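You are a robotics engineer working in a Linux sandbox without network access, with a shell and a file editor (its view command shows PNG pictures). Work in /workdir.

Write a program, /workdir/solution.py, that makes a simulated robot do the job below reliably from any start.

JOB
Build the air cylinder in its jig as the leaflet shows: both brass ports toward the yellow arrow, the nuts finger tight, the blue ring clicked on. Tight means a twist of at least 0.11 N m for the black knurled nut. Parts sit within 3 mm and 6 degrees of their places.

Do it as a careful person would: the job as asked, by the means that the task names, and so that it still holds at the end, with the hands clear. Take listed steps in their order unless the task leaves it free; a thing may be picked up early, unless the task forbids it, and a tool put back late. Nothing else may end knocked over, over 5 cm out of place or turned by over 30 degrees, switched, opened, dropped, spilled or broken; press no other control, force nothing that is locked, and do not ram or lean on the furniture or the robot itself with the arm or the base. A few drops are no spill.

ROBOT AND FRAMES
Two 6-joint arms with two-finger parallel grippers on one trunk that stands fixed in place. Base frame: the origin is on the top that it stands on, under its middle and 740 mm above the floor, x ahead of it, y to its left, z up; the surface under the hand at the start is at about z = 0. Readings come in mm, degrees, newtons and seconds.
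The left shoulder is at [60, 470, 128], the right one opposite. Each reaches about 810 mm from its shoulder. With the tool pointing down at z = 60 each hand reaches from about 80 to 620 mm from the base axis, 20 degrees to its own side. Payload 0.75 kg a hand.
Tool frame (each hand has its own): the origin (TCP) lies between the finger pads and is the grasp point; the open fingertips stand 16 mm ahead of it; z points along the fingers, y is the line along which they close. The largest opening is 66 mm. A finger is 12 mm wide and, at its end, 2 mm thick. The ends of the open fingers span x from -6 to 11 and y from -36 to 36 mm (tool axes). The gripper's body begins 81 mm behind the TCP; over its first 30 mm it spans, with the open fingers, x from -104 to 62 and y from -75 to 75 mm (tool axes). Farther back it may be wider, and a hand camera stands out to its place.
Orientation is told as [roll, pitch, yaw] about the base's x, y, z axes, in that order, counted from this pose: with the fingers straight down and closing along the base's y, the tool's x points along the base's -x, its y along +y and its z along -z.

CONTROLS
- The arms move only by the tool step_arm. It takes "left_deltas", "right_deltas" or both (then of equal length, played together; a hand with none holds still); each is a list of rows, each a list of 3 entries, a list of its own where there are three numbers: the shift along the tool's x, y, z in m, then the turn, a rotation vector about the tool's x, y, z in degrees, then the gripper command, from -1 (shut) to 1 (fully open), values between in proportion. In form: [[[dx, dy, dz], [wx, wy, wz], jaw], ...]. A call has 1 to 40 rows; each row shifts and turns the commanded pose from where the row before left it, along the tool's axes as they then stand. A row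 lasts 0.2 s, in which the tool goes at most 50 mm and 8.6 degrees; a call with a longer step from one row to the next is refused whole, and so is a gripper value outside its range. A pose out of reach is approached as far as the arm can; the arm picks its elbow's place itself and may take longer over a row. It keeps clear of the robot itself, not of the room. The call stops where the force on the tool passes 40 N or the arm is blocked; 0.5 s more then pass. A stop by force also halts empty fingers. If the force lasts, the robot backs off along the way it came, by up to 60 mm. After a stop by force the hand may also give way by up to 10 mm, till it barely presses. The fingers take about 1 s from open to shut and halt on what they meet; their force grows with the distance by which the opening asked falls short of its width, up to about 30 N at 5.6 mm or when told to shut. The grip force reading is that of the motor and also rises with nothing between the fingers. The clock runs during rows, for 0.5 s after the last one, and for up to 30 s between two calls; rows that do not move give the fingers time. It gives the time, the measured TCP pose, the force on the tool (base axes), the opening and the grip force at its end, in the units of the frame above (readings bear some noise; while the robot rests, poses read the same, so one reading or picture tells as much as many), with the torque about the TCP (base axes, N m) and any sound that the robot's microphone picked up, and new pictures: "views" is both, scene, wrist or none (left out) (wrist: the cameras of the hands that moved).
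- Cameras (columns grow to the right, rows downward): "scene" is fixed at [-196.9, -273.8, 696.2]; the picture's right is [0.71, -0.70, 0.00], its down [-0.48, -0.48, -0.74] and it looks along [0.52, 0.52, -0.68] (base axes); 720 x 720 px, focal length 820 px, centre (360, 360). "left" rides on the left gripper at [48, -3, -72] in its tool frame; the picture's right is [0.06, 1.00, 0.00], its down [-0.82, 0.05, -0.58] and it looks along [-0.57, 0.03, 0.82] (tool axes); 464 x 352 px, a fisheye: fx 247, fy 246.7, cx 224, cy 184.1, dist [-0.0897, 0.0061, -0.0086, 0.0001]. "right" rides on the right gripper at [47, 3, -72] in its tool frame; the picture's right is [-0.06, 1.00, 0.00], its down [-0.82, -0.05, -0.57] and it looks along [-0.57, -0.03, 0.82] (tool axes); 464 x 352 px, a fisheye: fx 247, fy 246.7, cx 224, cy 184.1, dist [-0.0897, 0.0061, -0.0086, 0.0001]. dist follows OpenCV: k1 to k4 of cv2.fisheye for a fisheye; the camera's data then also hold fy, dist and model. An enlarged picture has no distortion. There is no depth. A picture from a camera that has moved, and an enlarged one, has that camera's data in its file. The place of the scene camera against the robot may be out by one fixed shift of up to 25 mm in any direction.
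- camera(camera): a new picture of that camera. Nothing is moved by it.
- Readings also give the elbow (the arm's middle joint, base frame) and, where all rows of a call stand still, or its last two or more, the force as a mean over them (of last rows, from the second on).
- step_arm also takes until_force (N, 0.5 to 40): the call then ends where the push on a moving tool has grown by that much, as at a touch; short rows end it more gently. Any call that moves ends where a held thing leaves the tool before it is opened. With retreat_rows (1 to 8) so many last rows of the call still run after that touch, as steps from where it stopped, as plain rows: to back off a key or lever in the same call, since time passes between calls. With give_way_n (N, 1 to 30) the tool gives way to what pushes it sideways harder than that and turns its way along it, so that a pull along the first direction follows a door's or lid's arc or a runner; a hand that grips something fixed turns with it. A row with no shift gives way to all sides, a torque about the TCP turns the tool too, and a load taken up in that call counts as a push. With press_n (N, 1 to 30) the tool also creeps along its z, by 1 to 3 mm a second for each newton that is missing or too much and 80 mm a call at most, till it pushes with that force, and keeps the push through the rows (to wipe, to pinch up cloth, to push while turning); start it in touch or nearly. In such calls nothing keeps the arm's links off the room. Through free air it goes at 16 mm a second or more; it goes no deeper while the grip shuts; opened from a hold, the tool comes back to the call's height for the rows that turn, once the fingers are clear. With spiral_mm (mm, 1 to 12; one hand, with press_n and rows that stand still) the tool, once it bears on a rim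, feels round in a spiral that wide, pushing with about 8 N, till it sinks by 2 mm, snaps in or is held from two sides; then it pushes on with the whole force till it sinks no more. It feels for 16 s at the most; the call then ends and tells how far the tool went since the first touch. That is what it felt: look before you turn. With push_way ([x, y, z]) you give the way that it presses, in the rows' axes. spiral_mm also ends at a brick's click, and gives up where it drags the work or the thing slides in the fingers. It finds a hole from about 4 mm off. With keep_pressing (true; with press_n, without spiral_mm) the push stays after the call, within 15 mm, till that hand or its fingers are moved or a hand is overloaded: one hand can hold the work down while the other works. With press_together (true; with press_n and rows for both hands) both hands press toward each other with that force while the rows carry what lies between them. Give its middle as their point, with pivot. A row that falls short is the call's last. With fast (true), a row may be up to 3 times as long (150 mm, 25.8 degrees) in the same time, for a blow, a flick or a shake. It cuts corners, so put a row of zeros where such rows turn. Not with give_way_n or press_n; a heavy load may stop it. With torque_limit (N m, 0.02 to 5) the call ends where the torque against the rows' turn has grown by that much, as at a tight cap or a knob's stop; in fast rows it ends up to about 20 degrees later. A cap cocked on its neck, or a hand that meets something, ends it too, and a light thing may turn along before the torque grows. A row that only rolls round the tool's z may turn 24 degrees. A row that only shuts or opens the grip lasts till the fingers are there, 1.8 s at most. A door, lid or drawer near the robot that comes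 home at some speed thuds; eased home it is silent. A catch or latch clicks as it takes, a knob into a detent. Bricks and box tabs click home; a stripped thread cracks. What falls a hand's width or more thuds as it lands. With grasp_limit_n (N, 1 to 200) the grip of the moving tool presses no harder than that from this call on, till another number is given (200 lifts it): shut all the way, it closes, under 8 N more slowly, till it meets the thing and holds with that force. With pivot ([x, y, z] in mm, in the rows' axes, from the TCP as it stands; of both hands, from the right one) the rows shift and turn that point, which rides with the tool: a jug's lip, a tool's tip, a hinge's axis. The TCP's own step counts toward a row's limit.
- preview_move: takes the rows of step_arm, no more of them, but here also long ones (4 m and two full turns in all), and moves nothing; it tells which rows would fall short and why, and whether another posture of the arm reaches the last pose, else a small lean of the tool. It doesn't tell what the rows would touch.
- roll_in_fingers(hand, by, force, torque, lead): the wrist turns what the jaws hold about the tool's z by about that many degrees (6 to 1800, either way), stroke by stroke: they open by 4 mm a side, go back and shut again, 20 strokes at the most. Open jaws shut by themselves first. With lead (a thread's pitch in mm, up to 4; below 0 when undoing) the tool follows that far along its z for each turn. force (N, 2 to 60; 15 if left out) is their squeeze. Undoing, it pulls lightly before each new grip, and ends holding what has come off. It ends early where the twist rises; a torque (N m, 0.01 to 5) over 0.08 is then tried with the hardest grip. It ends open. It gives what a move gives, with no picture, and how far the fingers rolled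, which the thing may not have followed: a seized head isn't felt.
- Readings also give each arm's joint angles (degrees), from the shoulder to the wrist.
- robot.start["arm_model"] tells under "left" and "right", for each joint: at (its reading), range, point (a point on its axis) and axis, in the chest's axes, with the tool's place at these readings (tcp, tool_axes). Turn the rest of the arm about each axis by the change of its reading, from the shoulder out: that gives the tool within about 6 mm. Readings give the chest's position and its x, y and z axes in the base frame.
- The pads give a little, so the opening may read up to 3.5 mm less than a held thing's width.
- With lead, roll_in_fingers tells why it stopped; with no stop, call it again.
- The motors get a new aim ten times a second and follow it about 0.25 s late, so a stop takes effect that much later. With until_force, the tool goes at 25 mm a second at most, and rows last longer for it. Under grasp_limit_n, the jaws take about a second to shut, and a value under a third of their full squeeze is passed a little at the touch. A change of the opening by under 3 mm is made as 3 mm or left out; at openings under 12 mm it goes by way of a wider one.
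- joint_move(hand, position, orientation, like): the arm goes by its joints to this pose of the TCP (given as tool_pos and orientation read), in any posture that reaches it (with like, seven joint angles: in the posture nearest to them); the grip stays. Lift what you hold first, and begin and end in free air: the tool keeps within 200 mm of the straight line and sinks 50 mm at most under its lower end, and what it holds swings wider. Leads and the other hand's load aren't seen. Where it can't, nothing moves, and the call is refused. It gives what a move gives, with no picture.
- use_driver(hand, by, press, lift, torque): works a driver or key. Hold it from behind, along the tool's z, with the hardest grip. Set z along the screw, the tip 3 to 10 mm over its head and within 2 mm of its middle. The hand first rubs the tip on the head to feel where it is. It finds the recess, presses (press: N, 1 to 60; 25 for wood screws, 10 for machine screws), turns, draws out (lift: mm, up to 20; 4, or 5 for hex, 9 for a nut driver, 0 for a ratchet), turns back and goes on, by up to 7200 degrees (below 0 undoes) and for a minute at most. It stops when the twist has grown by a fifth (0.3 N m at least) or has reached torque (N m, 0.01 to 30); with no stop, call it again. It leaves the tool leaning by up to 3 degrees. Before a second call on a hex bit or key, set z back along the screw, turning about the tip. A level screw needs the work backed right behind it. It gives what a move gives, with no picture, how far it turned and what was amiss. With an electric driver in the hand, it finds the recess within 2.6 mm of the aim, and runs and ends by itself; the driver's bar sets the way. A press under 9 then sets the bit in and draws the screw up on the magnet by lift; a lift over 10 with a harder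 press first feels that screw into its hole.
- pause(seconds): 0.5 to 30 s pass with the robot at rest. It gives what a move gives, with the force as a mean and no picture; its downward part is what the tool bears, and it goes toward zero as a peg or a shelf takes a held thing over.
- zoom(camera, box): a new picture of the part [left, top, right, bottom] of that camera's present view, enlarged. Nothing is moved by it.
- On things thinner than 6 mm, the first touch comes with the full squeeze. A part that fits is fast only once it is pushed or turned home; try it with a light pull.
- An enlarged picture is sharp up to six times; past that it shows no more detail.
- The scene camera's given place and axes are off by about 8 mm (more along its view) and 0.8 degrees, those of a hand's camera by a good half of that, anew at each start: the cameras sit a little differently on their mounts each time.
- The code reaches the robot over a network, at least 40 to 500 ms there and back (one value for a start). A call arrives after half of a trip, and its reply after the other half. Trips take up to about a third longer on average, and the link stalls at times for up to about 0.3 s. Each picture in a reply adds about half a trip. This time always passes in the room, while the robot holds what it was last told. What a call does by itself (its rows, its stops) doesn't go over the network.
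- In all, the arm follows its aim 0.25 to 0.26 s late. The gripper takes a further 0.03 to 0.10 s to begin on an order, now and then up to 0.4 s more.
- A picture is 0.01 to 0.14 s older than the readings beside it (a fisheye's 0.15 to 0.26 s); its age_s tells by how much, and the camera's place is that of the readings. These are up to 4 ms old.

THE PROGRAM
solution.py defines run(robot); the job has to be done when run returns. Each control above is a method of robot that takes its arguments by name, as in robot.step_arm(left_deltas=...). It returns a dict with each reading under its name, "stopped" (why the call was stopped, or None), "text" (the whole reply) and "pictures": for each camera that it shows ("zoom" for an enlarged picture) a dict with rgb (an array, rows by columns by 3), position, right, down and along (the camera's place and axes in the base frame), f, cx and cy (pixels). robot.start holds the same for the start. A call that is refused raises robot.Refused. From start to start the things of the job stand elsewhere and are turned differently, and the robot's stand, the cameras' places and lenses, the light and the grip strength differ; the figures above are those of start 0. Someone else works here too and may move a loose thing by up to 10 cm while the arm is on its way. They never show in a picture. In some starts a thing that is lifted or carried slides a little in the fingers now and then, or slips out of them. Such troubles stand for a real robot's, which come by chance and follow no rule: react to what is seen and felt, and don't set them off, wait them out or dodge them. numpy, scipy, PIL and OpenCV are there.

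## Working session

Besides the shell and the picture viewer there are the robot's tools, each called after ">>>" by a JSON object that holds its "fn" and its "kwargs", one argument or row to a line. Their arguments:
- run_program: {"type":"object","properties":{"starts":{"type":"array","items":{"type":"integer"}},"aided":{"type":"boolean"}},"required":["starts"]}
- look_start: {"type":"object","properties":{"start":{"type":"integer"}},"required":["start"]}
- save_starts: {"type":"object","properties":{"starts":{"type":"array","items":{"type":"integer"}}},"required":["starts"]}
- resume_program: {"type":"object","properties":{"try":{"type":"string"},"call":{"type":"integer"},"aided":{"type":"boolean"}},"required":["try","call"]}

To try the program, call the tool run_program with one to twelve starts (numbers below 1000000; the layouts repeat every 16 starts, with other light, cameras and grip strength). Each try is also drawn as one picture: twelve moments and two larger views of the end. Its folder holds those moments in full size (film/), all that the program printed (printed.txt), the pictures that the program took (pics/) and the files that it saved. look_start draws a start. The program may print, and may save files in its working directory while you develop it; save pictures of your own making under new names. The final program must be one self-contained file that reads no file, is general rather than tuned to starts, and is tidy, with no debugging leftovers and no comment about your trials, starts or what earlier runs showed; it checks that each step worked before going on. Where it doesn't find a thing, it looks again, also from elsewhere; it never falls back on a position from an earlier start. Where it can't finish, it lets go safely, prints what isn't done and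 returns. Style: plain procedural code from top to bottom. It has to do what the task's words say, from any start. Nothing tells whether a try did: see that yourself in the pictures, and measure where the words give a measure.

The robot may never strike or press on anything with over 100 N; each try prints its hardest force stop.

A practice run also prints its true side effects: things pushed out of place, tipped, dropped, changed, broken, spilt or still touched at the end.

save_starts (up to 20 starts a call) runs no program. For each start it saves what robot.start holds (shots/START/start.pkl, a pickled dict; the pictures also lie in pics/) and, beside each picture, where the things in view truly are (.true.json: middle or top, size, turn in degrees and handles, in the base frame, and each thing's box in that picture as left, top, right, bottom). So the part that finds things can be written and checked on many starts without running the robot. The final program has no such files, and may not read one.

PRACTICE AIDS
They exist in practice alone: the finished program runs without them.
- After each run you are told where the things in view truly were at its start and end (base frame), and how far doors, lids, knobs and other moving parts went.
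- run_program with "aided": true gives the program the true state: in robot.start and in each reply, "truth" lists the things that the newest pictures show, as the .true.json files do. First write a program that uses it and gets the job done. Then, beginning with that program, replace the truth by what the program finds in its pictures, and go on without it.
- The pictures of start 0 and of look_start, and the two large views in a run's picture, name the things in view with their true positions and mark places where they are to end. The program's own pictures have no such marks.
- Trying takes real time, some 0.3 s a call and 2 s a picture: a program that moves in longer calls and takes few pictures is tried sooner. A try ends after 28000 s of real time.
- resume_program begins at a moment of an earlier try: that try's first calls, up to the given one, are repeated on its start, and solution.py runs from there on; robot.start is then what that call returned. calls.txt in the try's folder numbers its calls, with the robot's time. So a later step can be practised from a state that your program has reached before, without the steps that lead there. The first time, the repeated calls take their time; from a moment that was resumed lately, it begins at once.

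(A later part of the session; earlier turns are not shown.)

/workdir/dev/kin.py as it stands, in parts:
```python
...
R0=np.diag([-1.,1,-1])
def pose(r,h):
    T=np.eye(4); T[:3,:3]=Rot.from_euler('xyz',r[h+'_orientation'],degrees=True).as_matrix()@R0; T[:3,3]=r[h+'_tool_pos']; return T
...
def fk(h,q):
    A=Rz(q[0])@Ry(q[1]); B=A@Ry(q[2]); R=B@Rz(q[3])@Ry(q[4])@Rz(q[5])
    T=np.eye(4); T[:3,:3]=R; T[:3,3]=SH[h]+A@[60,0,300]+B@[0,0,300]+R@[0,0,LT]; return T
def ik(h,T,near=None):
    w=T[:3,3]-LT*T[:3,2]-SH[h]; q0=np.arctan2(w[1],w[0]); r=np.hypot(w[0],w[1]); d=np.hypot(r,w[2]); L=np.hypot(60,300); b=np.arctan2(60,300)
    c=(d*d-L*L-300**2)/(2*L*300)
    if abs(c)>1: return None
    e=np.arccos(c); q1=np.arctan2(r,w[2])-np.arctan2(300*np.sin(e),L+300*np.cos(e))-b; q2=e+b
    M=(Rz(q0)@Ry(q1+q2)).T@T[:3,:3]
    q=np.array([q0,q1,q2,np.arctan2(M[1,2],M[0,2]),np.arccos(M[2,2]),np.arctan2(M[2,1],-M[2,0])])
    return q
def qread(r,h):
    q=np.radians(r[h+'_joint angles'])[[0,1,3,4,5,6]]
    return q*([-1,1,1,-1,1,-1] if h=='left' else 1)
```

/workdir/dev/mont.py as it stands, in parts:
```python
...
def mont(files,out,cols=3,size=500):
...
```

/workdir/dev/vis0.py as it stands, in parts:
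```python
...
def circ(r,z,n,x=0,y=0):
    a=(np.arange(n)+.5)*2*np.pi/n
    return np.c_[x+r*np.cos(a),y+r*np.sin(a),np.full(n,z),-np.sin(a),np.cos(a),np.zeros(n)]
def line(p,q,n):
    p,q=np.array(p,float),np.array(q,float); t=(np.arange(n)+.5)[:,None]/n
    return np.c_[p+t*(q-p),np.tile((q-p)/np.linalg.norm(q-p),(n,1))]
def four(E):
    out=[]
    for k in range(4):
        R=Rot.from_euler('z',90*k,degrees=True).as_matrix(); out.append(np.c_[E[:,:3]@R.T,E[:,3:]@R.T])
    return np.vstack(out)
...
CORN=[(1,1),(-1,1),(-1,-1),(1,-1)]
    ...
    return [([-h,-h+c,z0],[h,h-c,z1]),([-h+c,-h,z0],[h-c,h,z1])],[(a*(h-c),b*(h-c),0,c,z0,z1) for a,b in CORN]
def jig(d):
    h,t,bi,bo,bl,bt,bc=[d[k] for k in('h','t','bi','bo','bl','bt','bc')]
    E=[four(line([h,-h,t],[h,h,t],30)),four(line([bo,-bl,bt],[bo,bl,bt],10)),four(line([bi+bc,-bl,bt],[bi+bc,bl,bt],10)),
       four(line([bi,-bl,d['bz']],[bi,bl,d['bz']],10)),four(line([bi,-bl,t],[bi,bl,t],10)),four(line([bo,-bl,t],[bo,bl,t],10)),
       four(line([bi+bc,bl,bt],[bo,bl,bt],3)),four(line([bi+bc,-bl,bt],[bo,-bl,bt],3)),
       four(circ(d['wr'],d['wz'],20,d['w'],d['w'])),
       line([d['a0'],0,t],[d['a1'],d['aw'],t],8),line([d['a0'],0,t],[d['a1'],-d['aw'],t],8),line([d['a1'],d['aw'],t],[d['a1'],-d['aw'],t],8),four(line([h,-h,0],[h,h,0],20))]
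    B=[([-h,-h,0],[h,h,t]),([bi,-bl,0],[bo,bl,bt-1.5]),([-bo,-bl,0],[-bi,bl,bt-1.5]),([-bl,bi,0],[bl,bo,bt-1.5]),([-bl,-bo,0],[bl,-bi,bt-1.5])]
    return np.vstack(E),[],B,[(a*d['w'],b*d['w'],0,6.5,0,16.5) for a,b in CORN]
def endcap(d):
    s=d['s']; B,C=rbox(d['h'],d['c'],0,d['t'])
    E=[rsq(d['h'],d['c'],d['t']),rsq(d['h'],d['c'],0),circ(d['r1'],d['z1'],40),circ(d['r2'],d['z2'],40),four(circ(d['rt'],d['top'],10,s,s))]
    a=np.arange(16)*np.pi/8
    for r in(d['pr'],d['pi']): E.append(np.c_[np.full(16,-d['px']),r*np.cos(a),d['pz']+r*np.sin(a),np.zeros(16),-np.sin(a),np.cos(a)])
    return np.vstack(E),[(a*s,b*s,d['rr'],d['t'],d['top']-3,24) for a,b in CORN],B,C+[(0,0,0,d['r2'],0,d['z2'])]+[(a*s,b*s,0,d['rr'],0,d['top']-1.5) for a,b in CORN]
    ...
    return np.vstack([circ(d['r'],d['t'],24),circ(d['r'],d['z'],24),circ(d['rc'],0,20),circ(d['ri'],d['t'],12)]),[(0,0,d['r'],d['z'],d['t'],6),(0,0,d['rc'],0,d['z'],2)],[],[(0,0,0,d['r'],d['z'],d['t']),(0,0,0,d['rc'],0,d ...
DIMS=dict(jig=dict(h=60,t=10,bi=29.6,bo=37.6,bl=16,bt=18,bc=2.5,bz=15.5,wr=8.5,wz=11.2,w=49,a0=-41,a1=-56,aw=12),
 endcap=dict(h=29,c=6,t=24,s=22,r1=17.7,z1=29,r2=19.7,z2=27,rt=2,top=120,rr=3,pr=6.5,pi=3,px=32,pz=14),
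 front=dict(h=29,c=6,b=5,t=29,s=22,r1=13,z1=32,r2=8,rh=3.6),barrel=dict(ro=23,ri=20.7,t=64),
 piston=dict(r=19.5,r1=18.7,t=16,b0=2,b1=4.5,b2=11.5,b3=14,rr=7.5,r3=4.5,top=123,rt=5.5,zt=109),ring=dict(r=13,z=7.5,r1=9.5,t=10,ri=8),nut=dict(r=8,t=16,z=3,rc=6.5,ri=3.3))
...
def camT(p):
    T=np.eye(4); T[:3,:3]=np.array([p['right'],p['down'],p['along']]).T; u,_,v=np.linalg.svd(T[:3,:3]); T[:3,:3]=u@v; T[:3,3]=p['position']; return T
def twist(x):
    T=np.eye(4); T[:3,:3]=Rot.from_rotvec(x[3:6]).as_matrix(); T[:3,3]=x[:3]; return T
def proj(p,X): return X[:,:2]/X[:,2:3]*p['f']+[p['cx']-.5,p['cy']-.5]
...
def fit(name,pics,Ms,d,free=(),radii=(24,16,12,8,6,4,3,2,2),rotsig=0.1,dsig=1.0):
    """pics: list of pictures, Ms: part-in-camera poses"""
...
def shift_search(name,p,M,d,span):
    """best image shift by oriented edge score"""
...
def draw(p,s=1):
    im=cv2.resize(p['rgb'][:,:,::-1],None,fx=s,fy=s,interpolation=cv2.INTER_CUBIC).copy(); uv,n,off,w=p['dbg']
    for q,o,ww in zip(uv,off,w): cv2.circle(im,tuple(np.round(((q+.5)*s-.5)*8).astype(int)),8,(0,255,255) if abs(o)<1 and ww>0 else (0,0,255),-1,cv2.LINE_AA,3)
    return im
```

View /workdir/dev/out/a.png

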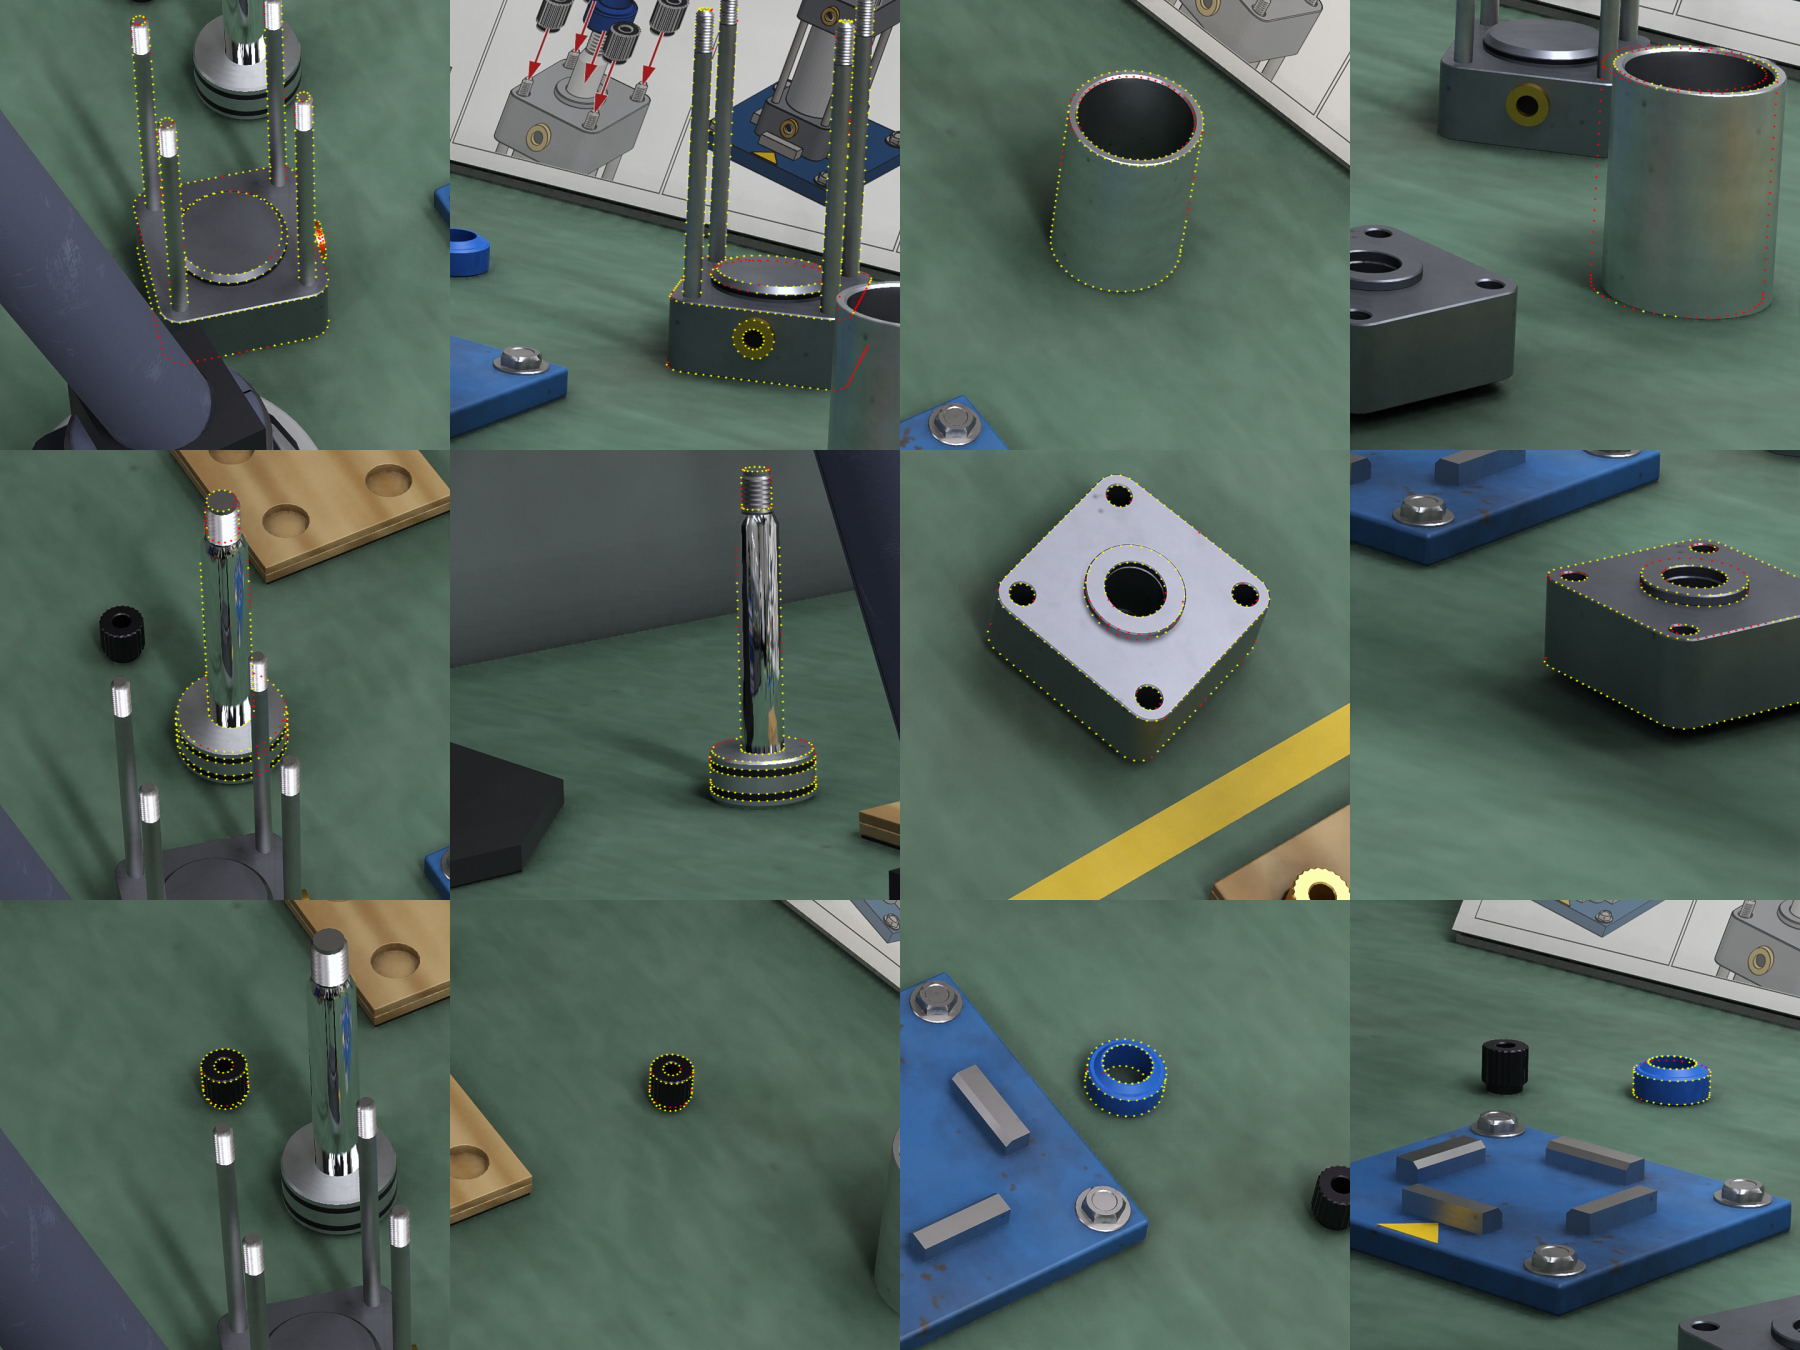

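```bash
cd /workdir; cat > dev/armerr.py <<'EOF'
import sys; sys.path.insert(0,'dev')
from vis0 import *; from mont import mont; from kin import *
import pickle
np.set_printoptions(suppress=True,linewidth=150)
D=pickle.load(open('runs/004_start5/log.pkl','rb')); L=[l for l in D['log'] if l['tag']!='jaw']
W=twist([253,40,0,0,0,0]); d=dict(DIMS['jig'],bo=39,wr=8,a0=-40,aw=13.5,bi=29.75,bc=2)
pics=[l['pic'] for l in L]; Ms=[]
for p in pics:
    M=shift_search('jig',p,np.linalg.inv(camT(p))@W,d,60)
    M,_,st=fit('jig',[p],[M],d,radii=(12,12,8,8,6,6,4,4,3,3,2,2),rotsig=0.1); Ms.append(M[0]); p['st']=st[0]
good=[i for i,p in enumerate(pics) if p['st'][0]>0.5]
M2,d,st=fit('jig',[pics[i] for i in good],[Ms[i] for i in good],d,[k for k in d if k!='h'],radii=(2,2,2,1.5,1.5,1.5))
print({k:round(float(v),2) for k,v in d.items()})
res=[]
for i,M,s in zip(good,M2,st):
    l=L[i]; p=pics[i]; C=W@np.linalg.inv(M); Cr=camT(p); T=pose(l['read'],'left')
    dR=np.degrees(Rot.from_matrix(C[:3,:3]@Cr[:3,:3].T).as_rotvec())
    Tt=C@np.linalg.inv(Cr)@T
    res.append((l['tag'],qread(l['read'],'left'),T,Cr,C))
    print(l['tag'],s,T[:3,3],'dp',(Tt[:3,3]-T[:3,3]).round(1),'dR',dR.round(2),'dq',np.degrees(ik('left',Tt)-ik('left',T)).round(2))
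pickle.dump(res,open('dev/out/armerr.pkl','wb'))
mont([draw(pics[i],2) for i in (1,16)],'dev/out/a.png',2,900)
EOF
python3 dev/armerr.py
```

```text
{'h': 60.0, 't': 10.21, 'bi': 29.85, 'bo': 39.24, 'bl': 16.43, 'bt': 17.69, 'bc': 1.96, 'bz': 15.52, 'wr': 7.93, 'wz': 12.01, 'w': 49.16, 'a0': -40.3, 'a1': -56.29, 'aw': 13.66}
pose (0.83, 400) [252.4  40.8 133.7] dp [3.8 7.1 5.1] dR [ 1.   -0.83 -1.89] dq [ 0.27 -0.78  0.27  1.2   1.05  2.01]
pose (0.71, 419) [252.1  42.  134. ] dp [4.4 5.8 4.9] dR [ 0.84 -0.44 -1.85] dq [ 0.45 -0.48 -0.18  0.79  1.2   2.21]
pose (0.74, 399) [253.1  41.  137.1] dp [4.9 4.5 4.5] dR [ 1.01  0.37 -1.84] dq [ 0.71  0.2  -1.17  0.12  2.01  2.57]
pose (0.75, 420) [252.7  40.9 137.9] dp [2.8 7.5 5.2] dR [ 1.45 -0.9  -1.84] dq [ 0.07 -0.67  0.1   1.45  1.5   1.75]
pose (0.77, 400) [253.5  39.7 138.1] dp [3.3 7.  5. ] dR [ 1.8   0.05 -1.84] dq [ 0.41  0.01 -0.95  0.74  2.57  2.2 ]
pose (0.83, 400) [253.6  39.9 137.9] dp [3.6 7.1 5.2] dR [ 1.06 -0.88 -1.86] dq [ 0.22 -0.77  0.24  1.26  1.1   1.94]
pose (0.66, 419) [204.6  42.5 185.1] dp [1.9 6.3 5.6] dR [ 1.29 -1.55 -1.85] dq [-0.38 -0.66 -0.01  1.93  1.37  1.49]
pose (0.56, 435) [199.8 138.2 196.4] dp [10.5  3.2 16.9] dR [ 3.41  1.22 -2.61] dq [ 1.51  2.37 -6.07  0.4   7.26  4.19]
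pose (0.77, 422) [152.4 248.9 200.1] dp [-11.5   5.5  27. ] dR [ 4.3  -1.95 -0.59] dq [-4.86  0.24 -5.21  3.17  8.51 -4.12]
pose (0.75, 409) [297.6 301.3 200.7] dp [-6.  12.8 38. ] dR [ 4.95 -0.97 -0.59] dq [-1.82 -1.28 -5.89  4.54  9.37 -1.05]
pose (0.73, 418) [401.2 153.7 197. ] dp [17.3 -3.5 11.4] dR [ 4.11  2.17 -2.81] dq [  0.4    7.9  -14.81   1.74  11.23   3.61]
pose (0.77, 416) [254.8  40.4 199.3] dp [3.6 5.6 7.3] dR [ 1.23 -0.44 -1.32] dq [ 0.15  0.03 -1.24  1.48  1.95  2.1 ]
pose (0.7, 415) [253.5  37.4 192.6] dp [3.3 8.  4.2] dR [ 0.92 -1.21 -1.91] dq [ 0.39 -0.88  0.32  1.05  1.05  2.19]
pose (0.71, 418) [251.6  39.8 198.2] dp [4.4 6.7 5.8] dR [ 0.93 -0.61 -1.73] dq [ 0.34 -0.02 -1.17  1.2   2.12  1.82]
pose (0.78, 345) [254.9  38.  191.1] dp [4.6 6.3 7. ] dR [ 1.38 -0.83 -1.51] dq [ 0.32 -0.54 -0.34  1.09  1.39  2.27]
pose (0.81, 400) [252.4  40.4 142. ] dp [4.1 6.9 5.3] dR [ 1.07 -0.82 -1.91] dq [ 0.29 -0.67  0.04  1.2   1.22  2.08]
ax0 (0.79, 400) [253.3  40.7 139. ] dp [3.6 7.5 5.1] dR [ 0.92 -1.06 -1.87] dq [ 0.2  -1.    0.61  1.36  0.74  1.91]
ax0 (0.78, 400) [254.1  41.5 138.6] dp [3.4 7.3 5.2] dR [ 0.97 -0.95 -1.87] dq [ 0.2  -0.9   0.44  1.29  0.91  1.93]
ax0 (0.78, 411) [256.8  40.4 138.2] dp [3.6 7.6 5.3] dR [ 0.89 -0.92 -1.83] dq [ 0.26 -1.    0.58  1.24  0.8   1.95]
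ax0 (0.79, 411) [259.7  41.3 139.1] dp [3.8 7.4 5. ] dR [ 0.92 -0.84 -1.83] dq [ 0.31 -0.88  0.45  1.18  0.86  2.  ]
ax0 (0.79, 411) [259.9  41.1 139.1] dp [3.8 7.4 5. ] dR [ 0.97 -0.87 -1.83] dq [ 0.28 -0.85  0.42  1.22  0.91  1.98]
ax0 (0.78, 411) [259.8  40.  138.8] dp [4.1 7.5 5.1] dR [ 0.95 -0.84 -1.84] dq [ 0.34 -0.87  0.41  1.18  0.91  2.06]
ax0 (0.79, 411) [259.6  39.9 138.6] dp [4.1 7.4 5.1] dR [ 0.98 -0.81 -1.86] dq [ 0.34 -0.8   0.31  1.17  1.    2.07]
ax0 (0.78, 411) [257.5  40.3 136.3] dp [3.9 7.3 5.3] dR [ 0.96 -0.94 -1.84] dq [ 0.26 -0.87  0.4   1.28  0.91  1.95]
ax1 (0.8, 411) [256.7  41.4 134.4] dp [4.2 7.6 5.4] dR [ 0.98 -0.8  -1.84] dq [ 0.35 -0.85  0.32  1.17  1.04  2.06]
ax1 (0.77, 410) [255.8  43.3 130.8] dp [3.8 7.5 5. ] dR [ 0.92 -0.89 -1.88] dq [ 0.27 -0.93  0.55  1.25  0.8   1.97]
ax1 (0.77, 399) [254.8  45.5 131.6] dp [3.9 7.4 4.9] dR [ 0.92 -0.88 -1.91] dq [ 0.29 -0.89  0.5   1.23  0.82  2.02]
ax1 (0.78, 396) [253.9  47.1 131.3] dp [3.7 7.6 5.5] dR [ 0.91 -0.97 -1.89] dq [ 0.24 -1.01  0.56  1.32  0.83  1.94]
ax1 (0.78, 396) [253.9  47.1 131.5] dp [3.9 7.6 5.5] dR [ 0.9  -0.89 -1.91] dq [ 0.3  -0.97  0.5   1.24  0.88  2.03]
ax1 (0.77, 399) [254.1  46.5 134. ] dp [3.9 7.4 5.1] dR [ 0.92 -0.91 -1.88] dq [ 0.28 -0.91  0.47  1.26  0.85  1.99]
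ax1 (0.78, 410) [255.1  44.4 138.1] dp [3.7 7.4 5.3] dR [ 0.88 -0.96 -1.88] dq [ 0.25 -0.97  0.53  1.27  0.79  1.97]
ax1 (0.79, 410) [255.5  42.6 137.7] dp [3.8 7.4 5.4] dR [ 0.94 -0.86 -1.86] dq [ 0.29 -0.9   0.4   1.21  0.95  2.01]
ax2 (0.8, 410) [255.5  42.6 139.4] dp [3.8 7.3 5.4] dR [ 0.94 -0.9  -1.85] dq [ 0.27 -0.88  0.39  1.24  0.93  1.98]
ax2 (0.79, 411) [255.7  42.2 140.6] dp [3.7 7.4 5.3] dR [ 0.94 -0.93 -1.82] dq [ 0.25 -0.92  0.46  1.27  0.88  1.94]
ax2 (0.78, 411) [255.4  42.5 141.7] dp [3.6 7.5 5.2] dR [ 0.93 -0.98 -1.84] dq [ 0.22 -0.96  0.54  1.31  0.81  1.92]
ax2 (0.79, 411) [255.4  42.3 142.8] dp [3.7 7.7 5.3] dR [ 0.9  -0.96 -1.85] dq [ 0.25 -1.01  0.6   1.29  0.78  1.97]
ax2 (0.79, 411) [255.4  42.  143.1] dp [3.7 7.6 5.3] dR [ 0.92 -1.   -1.85] dq [ 0.23 -0.99  0.57  1.32  0.79  1.95]
ax2 (0.8, 411) [255.8  40.6 143.2] dp [3.8 7.4 5.2] dR [ 0.95 -0.9  -1.84] dq [ 0.27 -0.88  0.41  1.24  0.92  1.99]
ax2 (0.8, 411) [256.   40.  142.3] dp [3.9 7.1 6. ] dR [ 0.92 -1.02 -1.84] dq [ 0.22 -0.89  0.28  1.32  0.99  1.93]
ax2 (0.8, 411) [256.   40.1 141.5] dp [3.7 7.3 5.4] dR [ 0.95 -0.97 -1.86] dq [ 0.24 -0.9   0.42  1.29  0.91  1.96]
```

```bash
cd /workdir; sed -i 's/^mont(.*/mont([draw(pics[i],2) for i in (0,7,8,9)],"dev\/out\/a.png",2,700)/' dev/armerr.py; python3 dev/armerr.py >/dev/null
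```

```text
(no output)
```

View /workdir/dev/out/a.png

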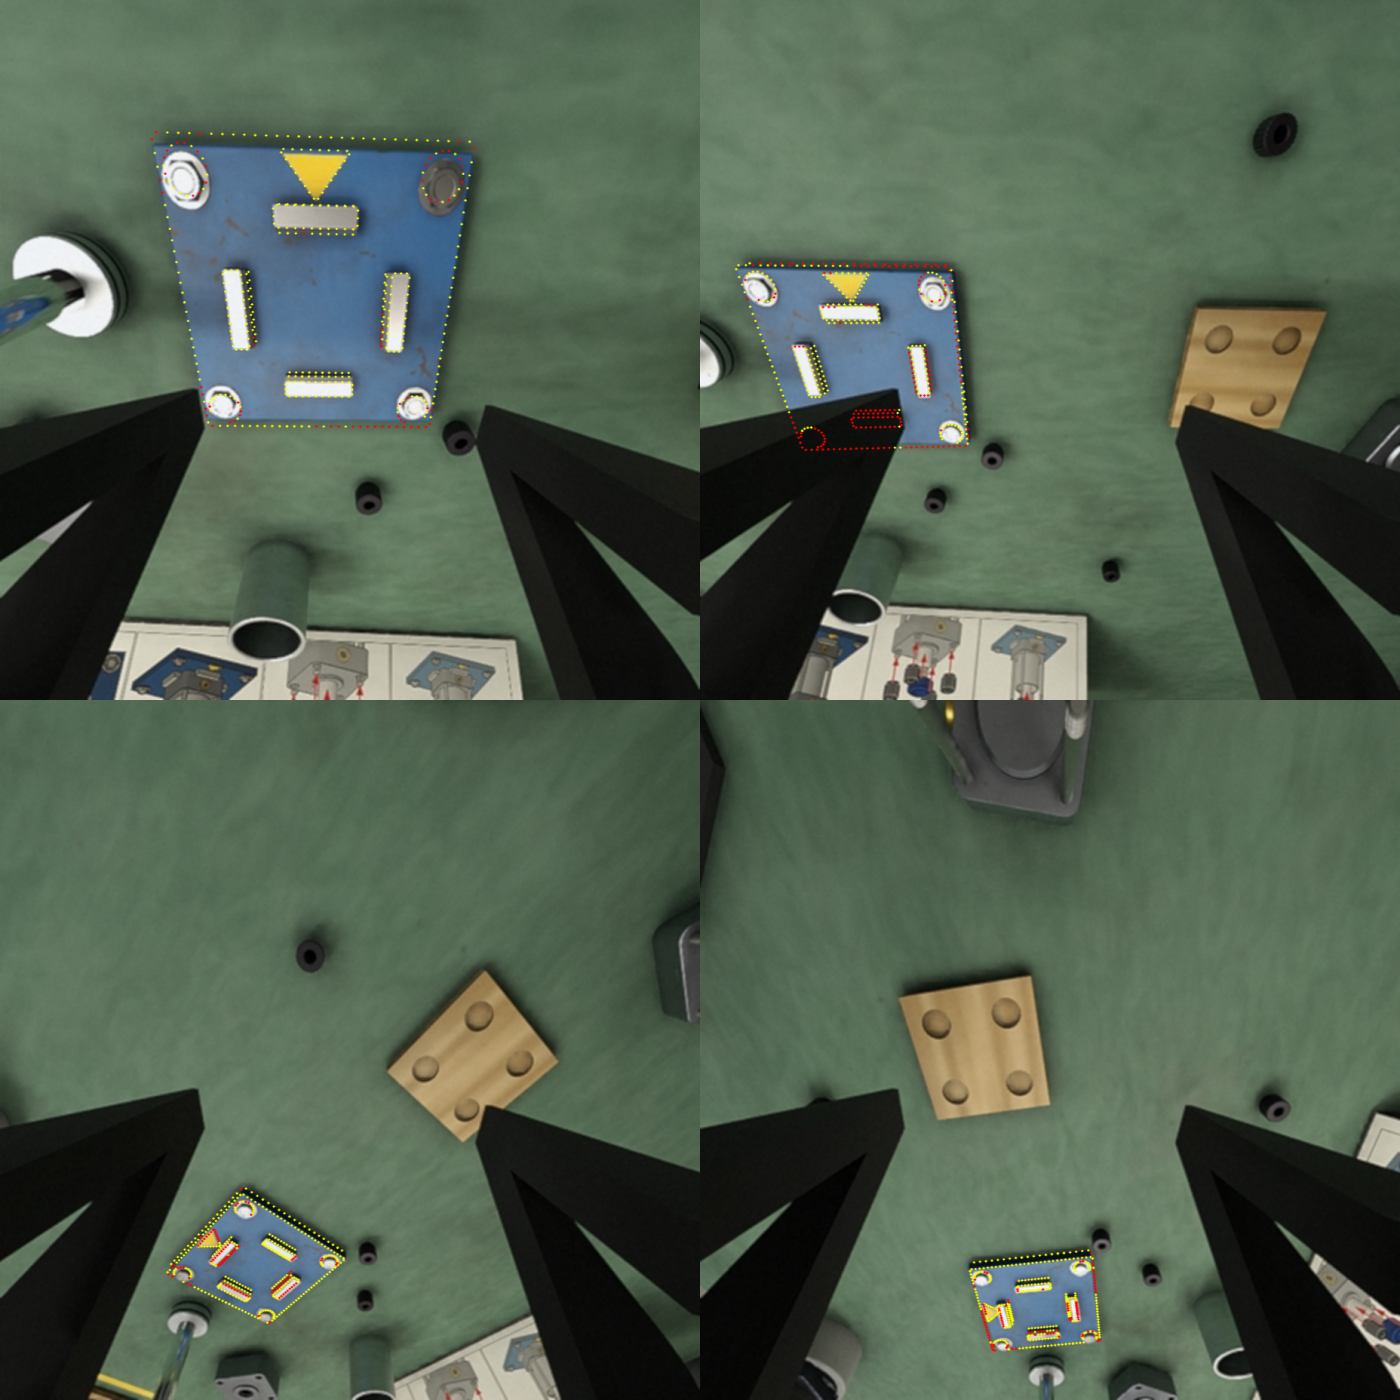

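```bash
cd /workdir; cat > dev/rect.py <<'EOF'
import sys; sys.path.insert(0,'dev')
from vis0 import *; from mont import mont
import pickle, json
def lp(f):
    p=json.load(open(f+'.json')); p['rgb']=cv2.imread(f+'.png')[:,:,::-1]; return p
p=lp('runs/002_start4/pics/006_zoom'); C=camT(p); C[2,3]-=8
out=[]
for z in (10,18):
    s=8; xs=np.arange(-66*s,10*s)/s; ys=np.arange(-66*s,66*s)/s
    X,Y=np.meshgrid(xs+221.6,ys+28,indexing='ij'); P=np.stack([X,Y,np.full_like(X,z)],-1).reshape(-1,3)
    uv=proj(p,(P-C[:3,3])@C[:3,:3]).reshape(*X.shape,2).astype(np.float32)
    im=cv2.remap(p['rgb'][:,:,::-1].copy(),uv[...,0],uv[...,1],cv2.INTER_CUBIC)
    for v in range(-60,61,10):
        cv2.line(im,((v+66)*s,0),((v+66)*s,2000),(0,0,255),1); cv2.line(im,(0,(v+66)*s),(2000,(v+66)*s),(0,0,255),1)
    out.append(im)
cv2.imwrite('dev/out/a.png',np.vstack(out))
EOF
python3 dev/rect.py
```

```text
(no output)
```

View /workdir/dev/out/a.png

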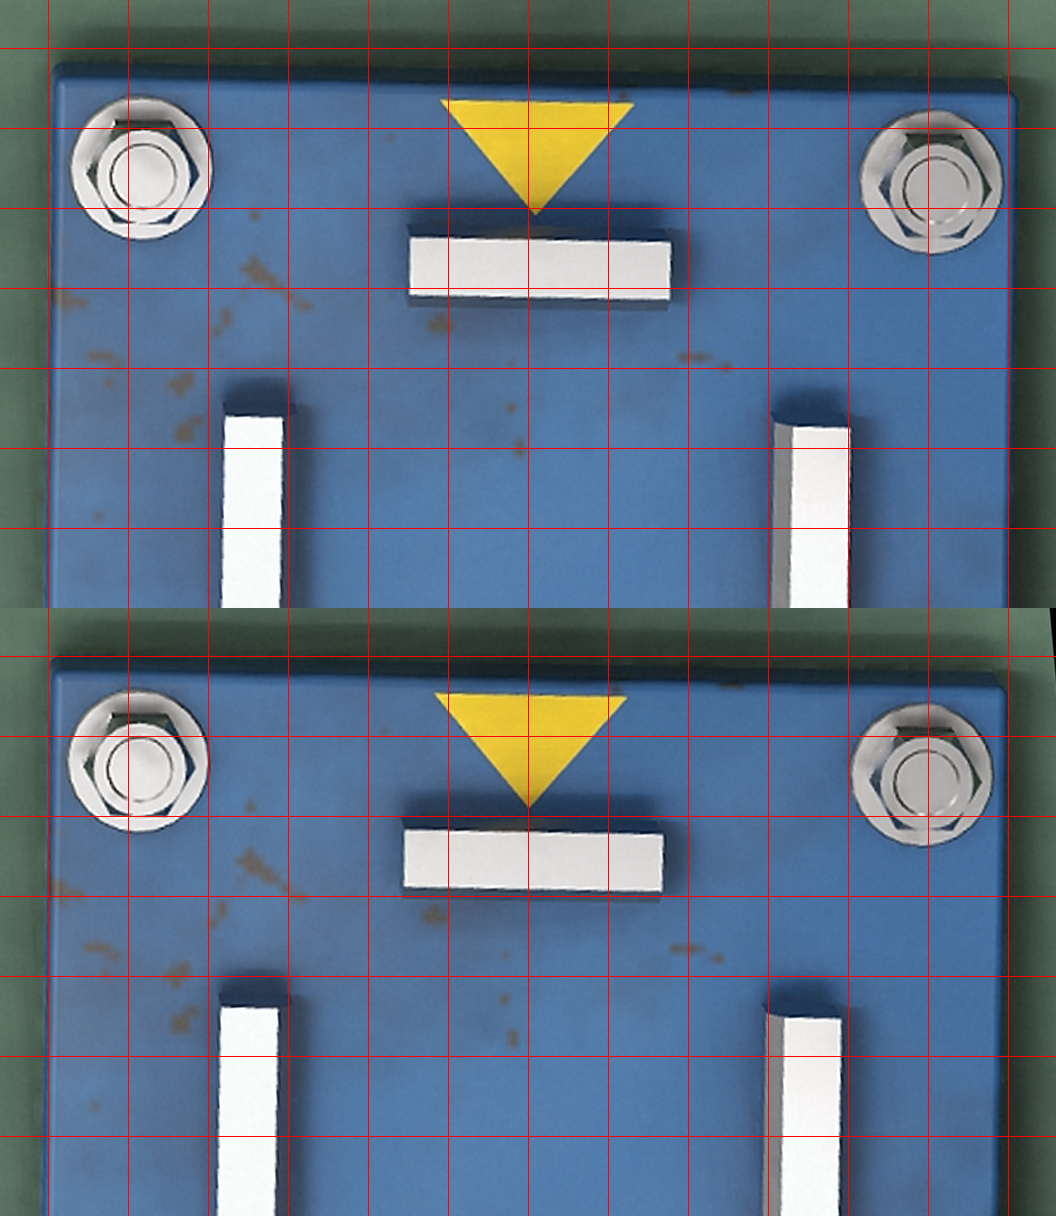

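```bash
cd /workdir; python3 - <<'EOF'
s=open('dev/vis0.py').read()
a=s.index('def jig(d):'); b=s.index('def endcap')
s=s[:a]+'''def rect(a,b,z,n):
    P=[[a*i,b*j,z] for i,j in CORN]
    return np.vstack([line(P[k],P[(k+1)%4],n) for k in range(4)])
def jig(d):
    h,hx,t,bi,bo,bl,bt,bc=[d[k] for k in('h','hx','t','bi','bo','bl','bt','bc')]
    E=[rect(hx,h,t,30),four(line([bo,-bl,bt],[bo,bl,bt],10)),four(line([bi+bc,-bl,bt],[bi+bc,bl,bt],10)),
       four(line([bi,-bl,d['bz']],[bi,bl,d['bz']],10)),
       four(line([bi+bc,bl,bt],[bo,bl,bt],3)),four(line([bi+bc,-bl,bt],[bo,-bl,bt],3)),
       *[circ(d['wr'],d['wz'],20,a*d['wx'],b*d['w']) for a,b in CORN],
       line([d['a0'],0,t],[d['a1'],d['aw'],t],8),line([d['a0'],0,t],[d['a1'],-d['aw'],t],8),line([d['a1'],d['aw'],t],[d['a1'],-d['aw'],t],8),rect(hx,h,0,20)]
    B=[([-hx,-h,0],[hx,h,t]),([bi,-bl,0],[bo,bl,bt-1.5]),([-bo,-bl,0],[-bi,bl,bt-1.5]),([-bl,bi,0],[bl,bo,bt-1.5]),([-bl,-bo,0],[bl,-bi,bt-1.5])]
    return np.vstack(E),[],B,[(a*d['wx'],b*d['w'],0,6.5,0,16.5) for a,b in CORN]
'''+s[b:]
s=s.replace("jig=dict(h=60,t=10,bi=29.6,bo=37.6,bl=16,bt=18,bc=2.5,bz=15.5,wr=8.5,wz=11.2,w=49,a0=-41,a1=-56,aw=12)","jig=dict(h=60,hx=56,t=10,bi=29.7,bo=39,bl=16,bt=18,bc=2,bz=16,wr=9,wz=11.5,w=49,wx=45,a0=-40,a1=-54,aw=12)")
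open('dev/vis0.py','w').write(s)
s=open('dev/armerr.py').read()
s=s.replace("dict(DIMS['jig'],bo=39,wr=8,a0=-40,aw=13.5,bi=29.75,bc=2)","DIMS['jig']").replace("    print(l['tag'],s","    if l['tag']=='pose' or i%4==0: print(l['tag'],s")
open('dev/armerr.py','w').write(s)
EOF
python3 dev/dims.py | tail -2; python3 dev/armerr.py
```

```text
jig {'h': 60.0, 'hx': 56.1, 't': 9.15, 'bi': 29.64, 'bo': 38.86, 'bl': 16.19, 'bt': 16.78, 'bc': 2.03, 'bz': 14.67, 'wr': 8.84, 'wz': 10.22, 'w': 49.36, 'wx': 45.31, 'a0': -40.07, 'a1': -54.21, 'aw': 12.15} [(0.92, 388), (0.75, 317), (0.88, 387), (0.93, 408)]
    [[213.0, 51.4, 3.0], [273.4, 11.9, 15.7], [230.4, 87.7, 4.0], [223.1, 28.4, 6.6]]
{'h': 60.0, 'hx': 56.03, 't': 9.22, 'bi': 29.76, 'bo': 39.04, 'bl': 16.34, 'bt': 17.72, 'bc': 1.88, 'bz': 15.35, 'wr': 8.86, 'wz': 11.86, 'w': 49.38, 'wx': 45.42, 'a0': -40.05, 'a1': -54.73, 'aw': 12.57}
pose (0.96, 368) [252.4  40.8 133.7] dp [4.2 7.2 4. ] dR [ 0.96 -0.79 -1.91] dq [ 0.34 -0.75  0.43  1.15  0.83  2.1 ]
pose (0.95, 367) [252.1  42.  134. ] dp [4.1 5.3 4. ] dR [ 1.   -0.67 -1.89] dq [ 0.27 -0.35 -0.19  1.07  1.14  2.02]
pose (0.96, 368) [253.1  41.  137.1] dp [2.7 3.7 3.9] dR [ 1.31 -0.61 -1.81] dq [ 0.    0.08 -0.85  1.13  1.68  1.7 ]
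pose (0.94, 368) [252.7  40.9 137.9] dp [2.2 8.4 4. ] dR [ 1.15 -1.23 -1.89] dq [-0.02 -1.14  1.06  1.62  0.6   1.66]
pose (0.95, 368) [253.5  39.7 138.1] dp [0.2 8.3 4.1] dR [ 1.34 -1.36 -1.83] dq [-0.34 -1.21  1.15  1.82  0.71  1.27]
pose (0.98, 368) [253.6  39.9 137.9] dp [3.9 7.2 4.1] dR [ 1.01 -0.85 -1.9 ] dq [ 0.28 -0.76  0.44  1.22  0.86  2.03]
pose (0.86, 388) [204.6  42.5 185.1] dp [4.6 7.1 5. ] dR [ 1.   -0.74 -1.7 ] dq [ 0.36 -0.65  0.07  1.1   1.24  2.07]
pose (0.7, 403) [199.8 138.2 196.4] dp [5.4 7.3 5.7] dR [ 1.4  -0.55 -1.78] dq [ 0.64 -0.29 -0.71  1.1   2.03  2.36]
pose (0.9, 372) [152.4 248.9 200.1] dp [6.1 7.1 5.6] dR [ 1.33 -0.29 -1.92] dq [ 1.35 -0.17 -0.93  0.81  2.15  3.23]
pose (0.89, 370) [297.6 301.3 200.7] dp [1.2 7.1 9.5] dR [ 2.1  -0.15 -1.92] dq [ 0.03 -0.07 -1.73  1.82  2.86  1.83]
pose (0.88, 380) [401.2 153.7 197. ] dp [1.2 3.2 6.5] dR [ 2.05 -0.15 -1.67] dq [-0.31  0.79 -2.46  1.63  2.93  1.5 ]
pose (0.93, 368) [254.8  40.4 199.3] dp [3.  6.6 5.9] dR [ 0.99 -0.7  -1.37] dq [ 0.07 -0.83  0.5   1.55  0.77  1.92]
pose (0.89, 368) [253.5  37.4 192.6] dp [3.5 7.5 2.7] dR [ 1.08 -1.25 -1.85] dq [ 0.32 -0.68  0.29  1.18  0.99  2.06]
pose (0.89, 368) [251.6  39.8 198.2] dp [3.1 7.1 3.8] dR [ 0.86 -1.06 -1.68] dq [ 0.1  -0.59  0.1   1.57  1.1   1.76]
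pose (0.94, 323) [254.9  38.  191.1] dp [4.6 6.6 5.8] dR [ 1.31 -0.93 -1.51] dq [ 0.3  -0.66  0.1   1.17  0.99  2.14]
pose (0.97, 368) [252.4  40.4 142. ] dp [4.1 7.2 4.2] dR [ 0.97 -0.92 -1.92] dq [ 0.29 -0.78  0.44  1.25  0.8   2.07]
ax0 (0.98, 368) [253.3  40.7 139. ] dp [4.2 7.5 4.1] dR [ 0.94 -0.91 -1.9 ] dq [ 0.32 -0.85  0.57  1.24  0.72  2.07]
ax0 (0.97, 368) [259.9  41.1 139.1] dp [4.1 7.4 3.9] dR [ 0.95 -0.85 -1.87] dq [ 0.33 -0.81  0.54  1.2   0.72  2.07]
ax1 (0.97, 368) [256.7  41.4 134.4] dp [4.4 7.6 4.4] dR [ 0.94 -0.84 -1.9 ] dq [ 0.37 -0.86  0.55  1.2   0.77  2.11]
ax1 (0.96, 366) [253.9  47.1 131.5] dp [4.3 7.6 4.4] dR [ 0.92 -0.82 -1.92] dq [ 0.36 -0.86  0.52  1.19  0.78  2.11]
ax2 (0.98, 368) [255.5  42.6 139.4] dp [4.2 7.4 4.3] dR [ 0.91 -0.84 -1.91] dq [ 0.35 -0.83  0.51  1.18  0.75  2.12]
ax2 (0.98, 368) [255.4  42.  143.1] dp [4.2 7.6 4.2] dR [ 0.92 -0.88 -1.88] dq [ 0.34 -0.88  0.61  1.22  0.7   2.09]
```

```bash
cd /workdir
cat dev/kin.py > solution.py; cat >> solution.py <<'EOF'
import pickle, cv2
def mk(p,rpy=(0,0,0)):
    T=np.eye(4); T[:3,:3]=Rot.from_euler('xyz',rpy,degrees=True).as_matrix()@R0; T[:3,3]=p; return T
LOG=[]; MOV=[]
def run(robot):
    H=('left','right'); cmd={h:pose(robot.start,h) for h in H}; last={}
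    def play(paths,jaw=1.0,tag='',still=1):
        n=max(len(p) for p in paths.values())+still; kw={}
        for h,P in paths.items():
            rows=[]
            for T in P+[P[-1]]*(n-len(P)):
                D=np.linalg.inv(cmd[h])@T; cmd[h]=T
                rows.append([list(D[:3,3]/1000),list(Rot.from_matrix(D[:3,:3]).as_rotvec(degrees=True)),jaw])
            kw[h+'_deltas']=rows
        r=robot.step_arm(**kw); last['r']={k:v for k,v in r.items() if k not in('pictures','text')}
        MOV.append(dict(tag=tag,read=last['r'],cmd=dict(cmd),n=n))
        if r['stopped']: print(tag,r['stopped'])
    def path(h,T,step=30):
        A=cmd[h]; rv=Rot.from_matrix(A[:3,:3].T@T[:3,:3]).as_rotvec(); d=T[:3,3]-A[:3,3]
        n=int(max(1,np.ceil(np.linalg.norm(d)/step),np.ceil(np.degrees(np.linalg.norm(rv))/8))); out=[]
        for i in range(1,n+1):
            B=np.eye(4); B[:3,:3]=A[:3,:3]@Rot.from_rotvec(rv*i/n).as_matrix(); B[:3,3]=A[:3,3]+d*i/n; out.append(B)
        return out
    def go(h,T,**kw): play({h:path(h,T)},**kw)
    def shot(h,P,tag):
        p=robot.start['pictures'][h]; C=np.eye(4); C[:3,:3]=np.array([p['right'],p['down'],p['along']]).T; C[:3,3]=p['position']
        C=pose(last['r'],h)@np.linalg.inv(pose(robot.start,h))@C
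        X=(np.array(P,float)-C[:3,3])@C[:3,:3]; xy=X[:,:2]/X[:,2:]; lo,hi=xy.min(0),xy.max(0); m=(lo+hi)/2; s=(hi-lo).max()/2
        K=np.array([[p['f'],0,p['cx']],[0,p['fy'],p['cy']],[0,0,1]])
        uv=cv2.fisheye.distortPoints(np.array([[m-[s,0],m+[s,0],m-[0,s],m+[0,s]]]),K,np.array(p['dist']))[0]
        box=[max(0,uv[0,0]),max(0,uv[2,1]),min(464,uv[1,0]),min(352,uv[3,1])]
        try: z=robot.zoom(camera=h,box=[int(b) for b in box])['pictures']['zoom']
        except robot.Refused as e: print(e,box); return
        LOG.append(dict(tag=tag,hand=h,box=box,want=(m,s),pic=z,read=last['r']))
    blk=[t for t in robot.start['truth'] if t['name']=='nut block' and t['size'][0]==80]
    jig=np.array([blk[0]['centre'][0],blk[0]['centre'][1]-240,0])
    J=[jig+[a,b,10] for a in(-66,66) for b in(-70,70)]
    park={'left':mk([300,330,230]),'right':mk([300,-300,230])}
    play({h:path(h,park[h]) for h in H},tag='park')
    rng=np.random.default_rng(1)
    for post in (0,1):
        if post: play({'left':path('left',mk([260,80,170])),'right':path('right',mk([400,-140,170]))},tag='park')
        steps=[.2]*8+[-.2]*14+[.1]*2+[.4]*5+[.1]*5+[-1.5,-.1,-.1,-.1,-.1,3,.1,.1,-3,-.1,-.1]
        for s in steps:
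            play({h:[fk(h,ik(h,cmd[h])+np.radians(s)*np.array([.5,1,-1,.6,.6,.6])*k/n) for n in [int(np.ceil(abs(s)))] for k in range(1,n+1)] for h in H},tag='ramp')
    play({h:path(h,park[h]) for h in H},tag='park')
    for h,sg in(('left',1),('right',-1)):
        o=jig+[0,0,150] if h=='left' else jig+[0,-60,150]
        for p,rpy in [(o,(0,0,0)),(o,(0,0,-90*sg)),(o,(0,0,-170*sg)),(o,(0,0,-90*sg)),(o,(0,0,70*sg)),(o+[0,0,40],(-20*sg,0,0)),(o+[0,30*sg,30],(0,20,-60*sg)),(o+[0,20*sg,30],(0,-20,-60*sg)),([160,200*sg,170],(0,0,-50*sg)),([300,300*sg,200],(0,0,-100*sg)),([400,170*sg,180],(0,0,-120*sg))]:
            go(h,mk(p,rpy),tag='pose',still=2); shot(h,J,'jig')
        go(h,mk([250,250*sg,200]),tag='pose')
        for j in(1,0,-0.7):
            go(h,cmd[h],jaw=j,still=6); T=pose(last['r'],h)
            shot(h,[T[:3,:3]@[0,y*(20+16*j+12),z]+T[:3,3] for y in(-1,1) for z in(-10,16)],'finger')
        go(h,park[h])
    pickle.dump(dict(log=LOG,mov=MOV,start=robot.start,jig=jig),open('log.pkl','wb'))
EOF
cp solution.py dev/exp2.py
```

```text
(no output)
```

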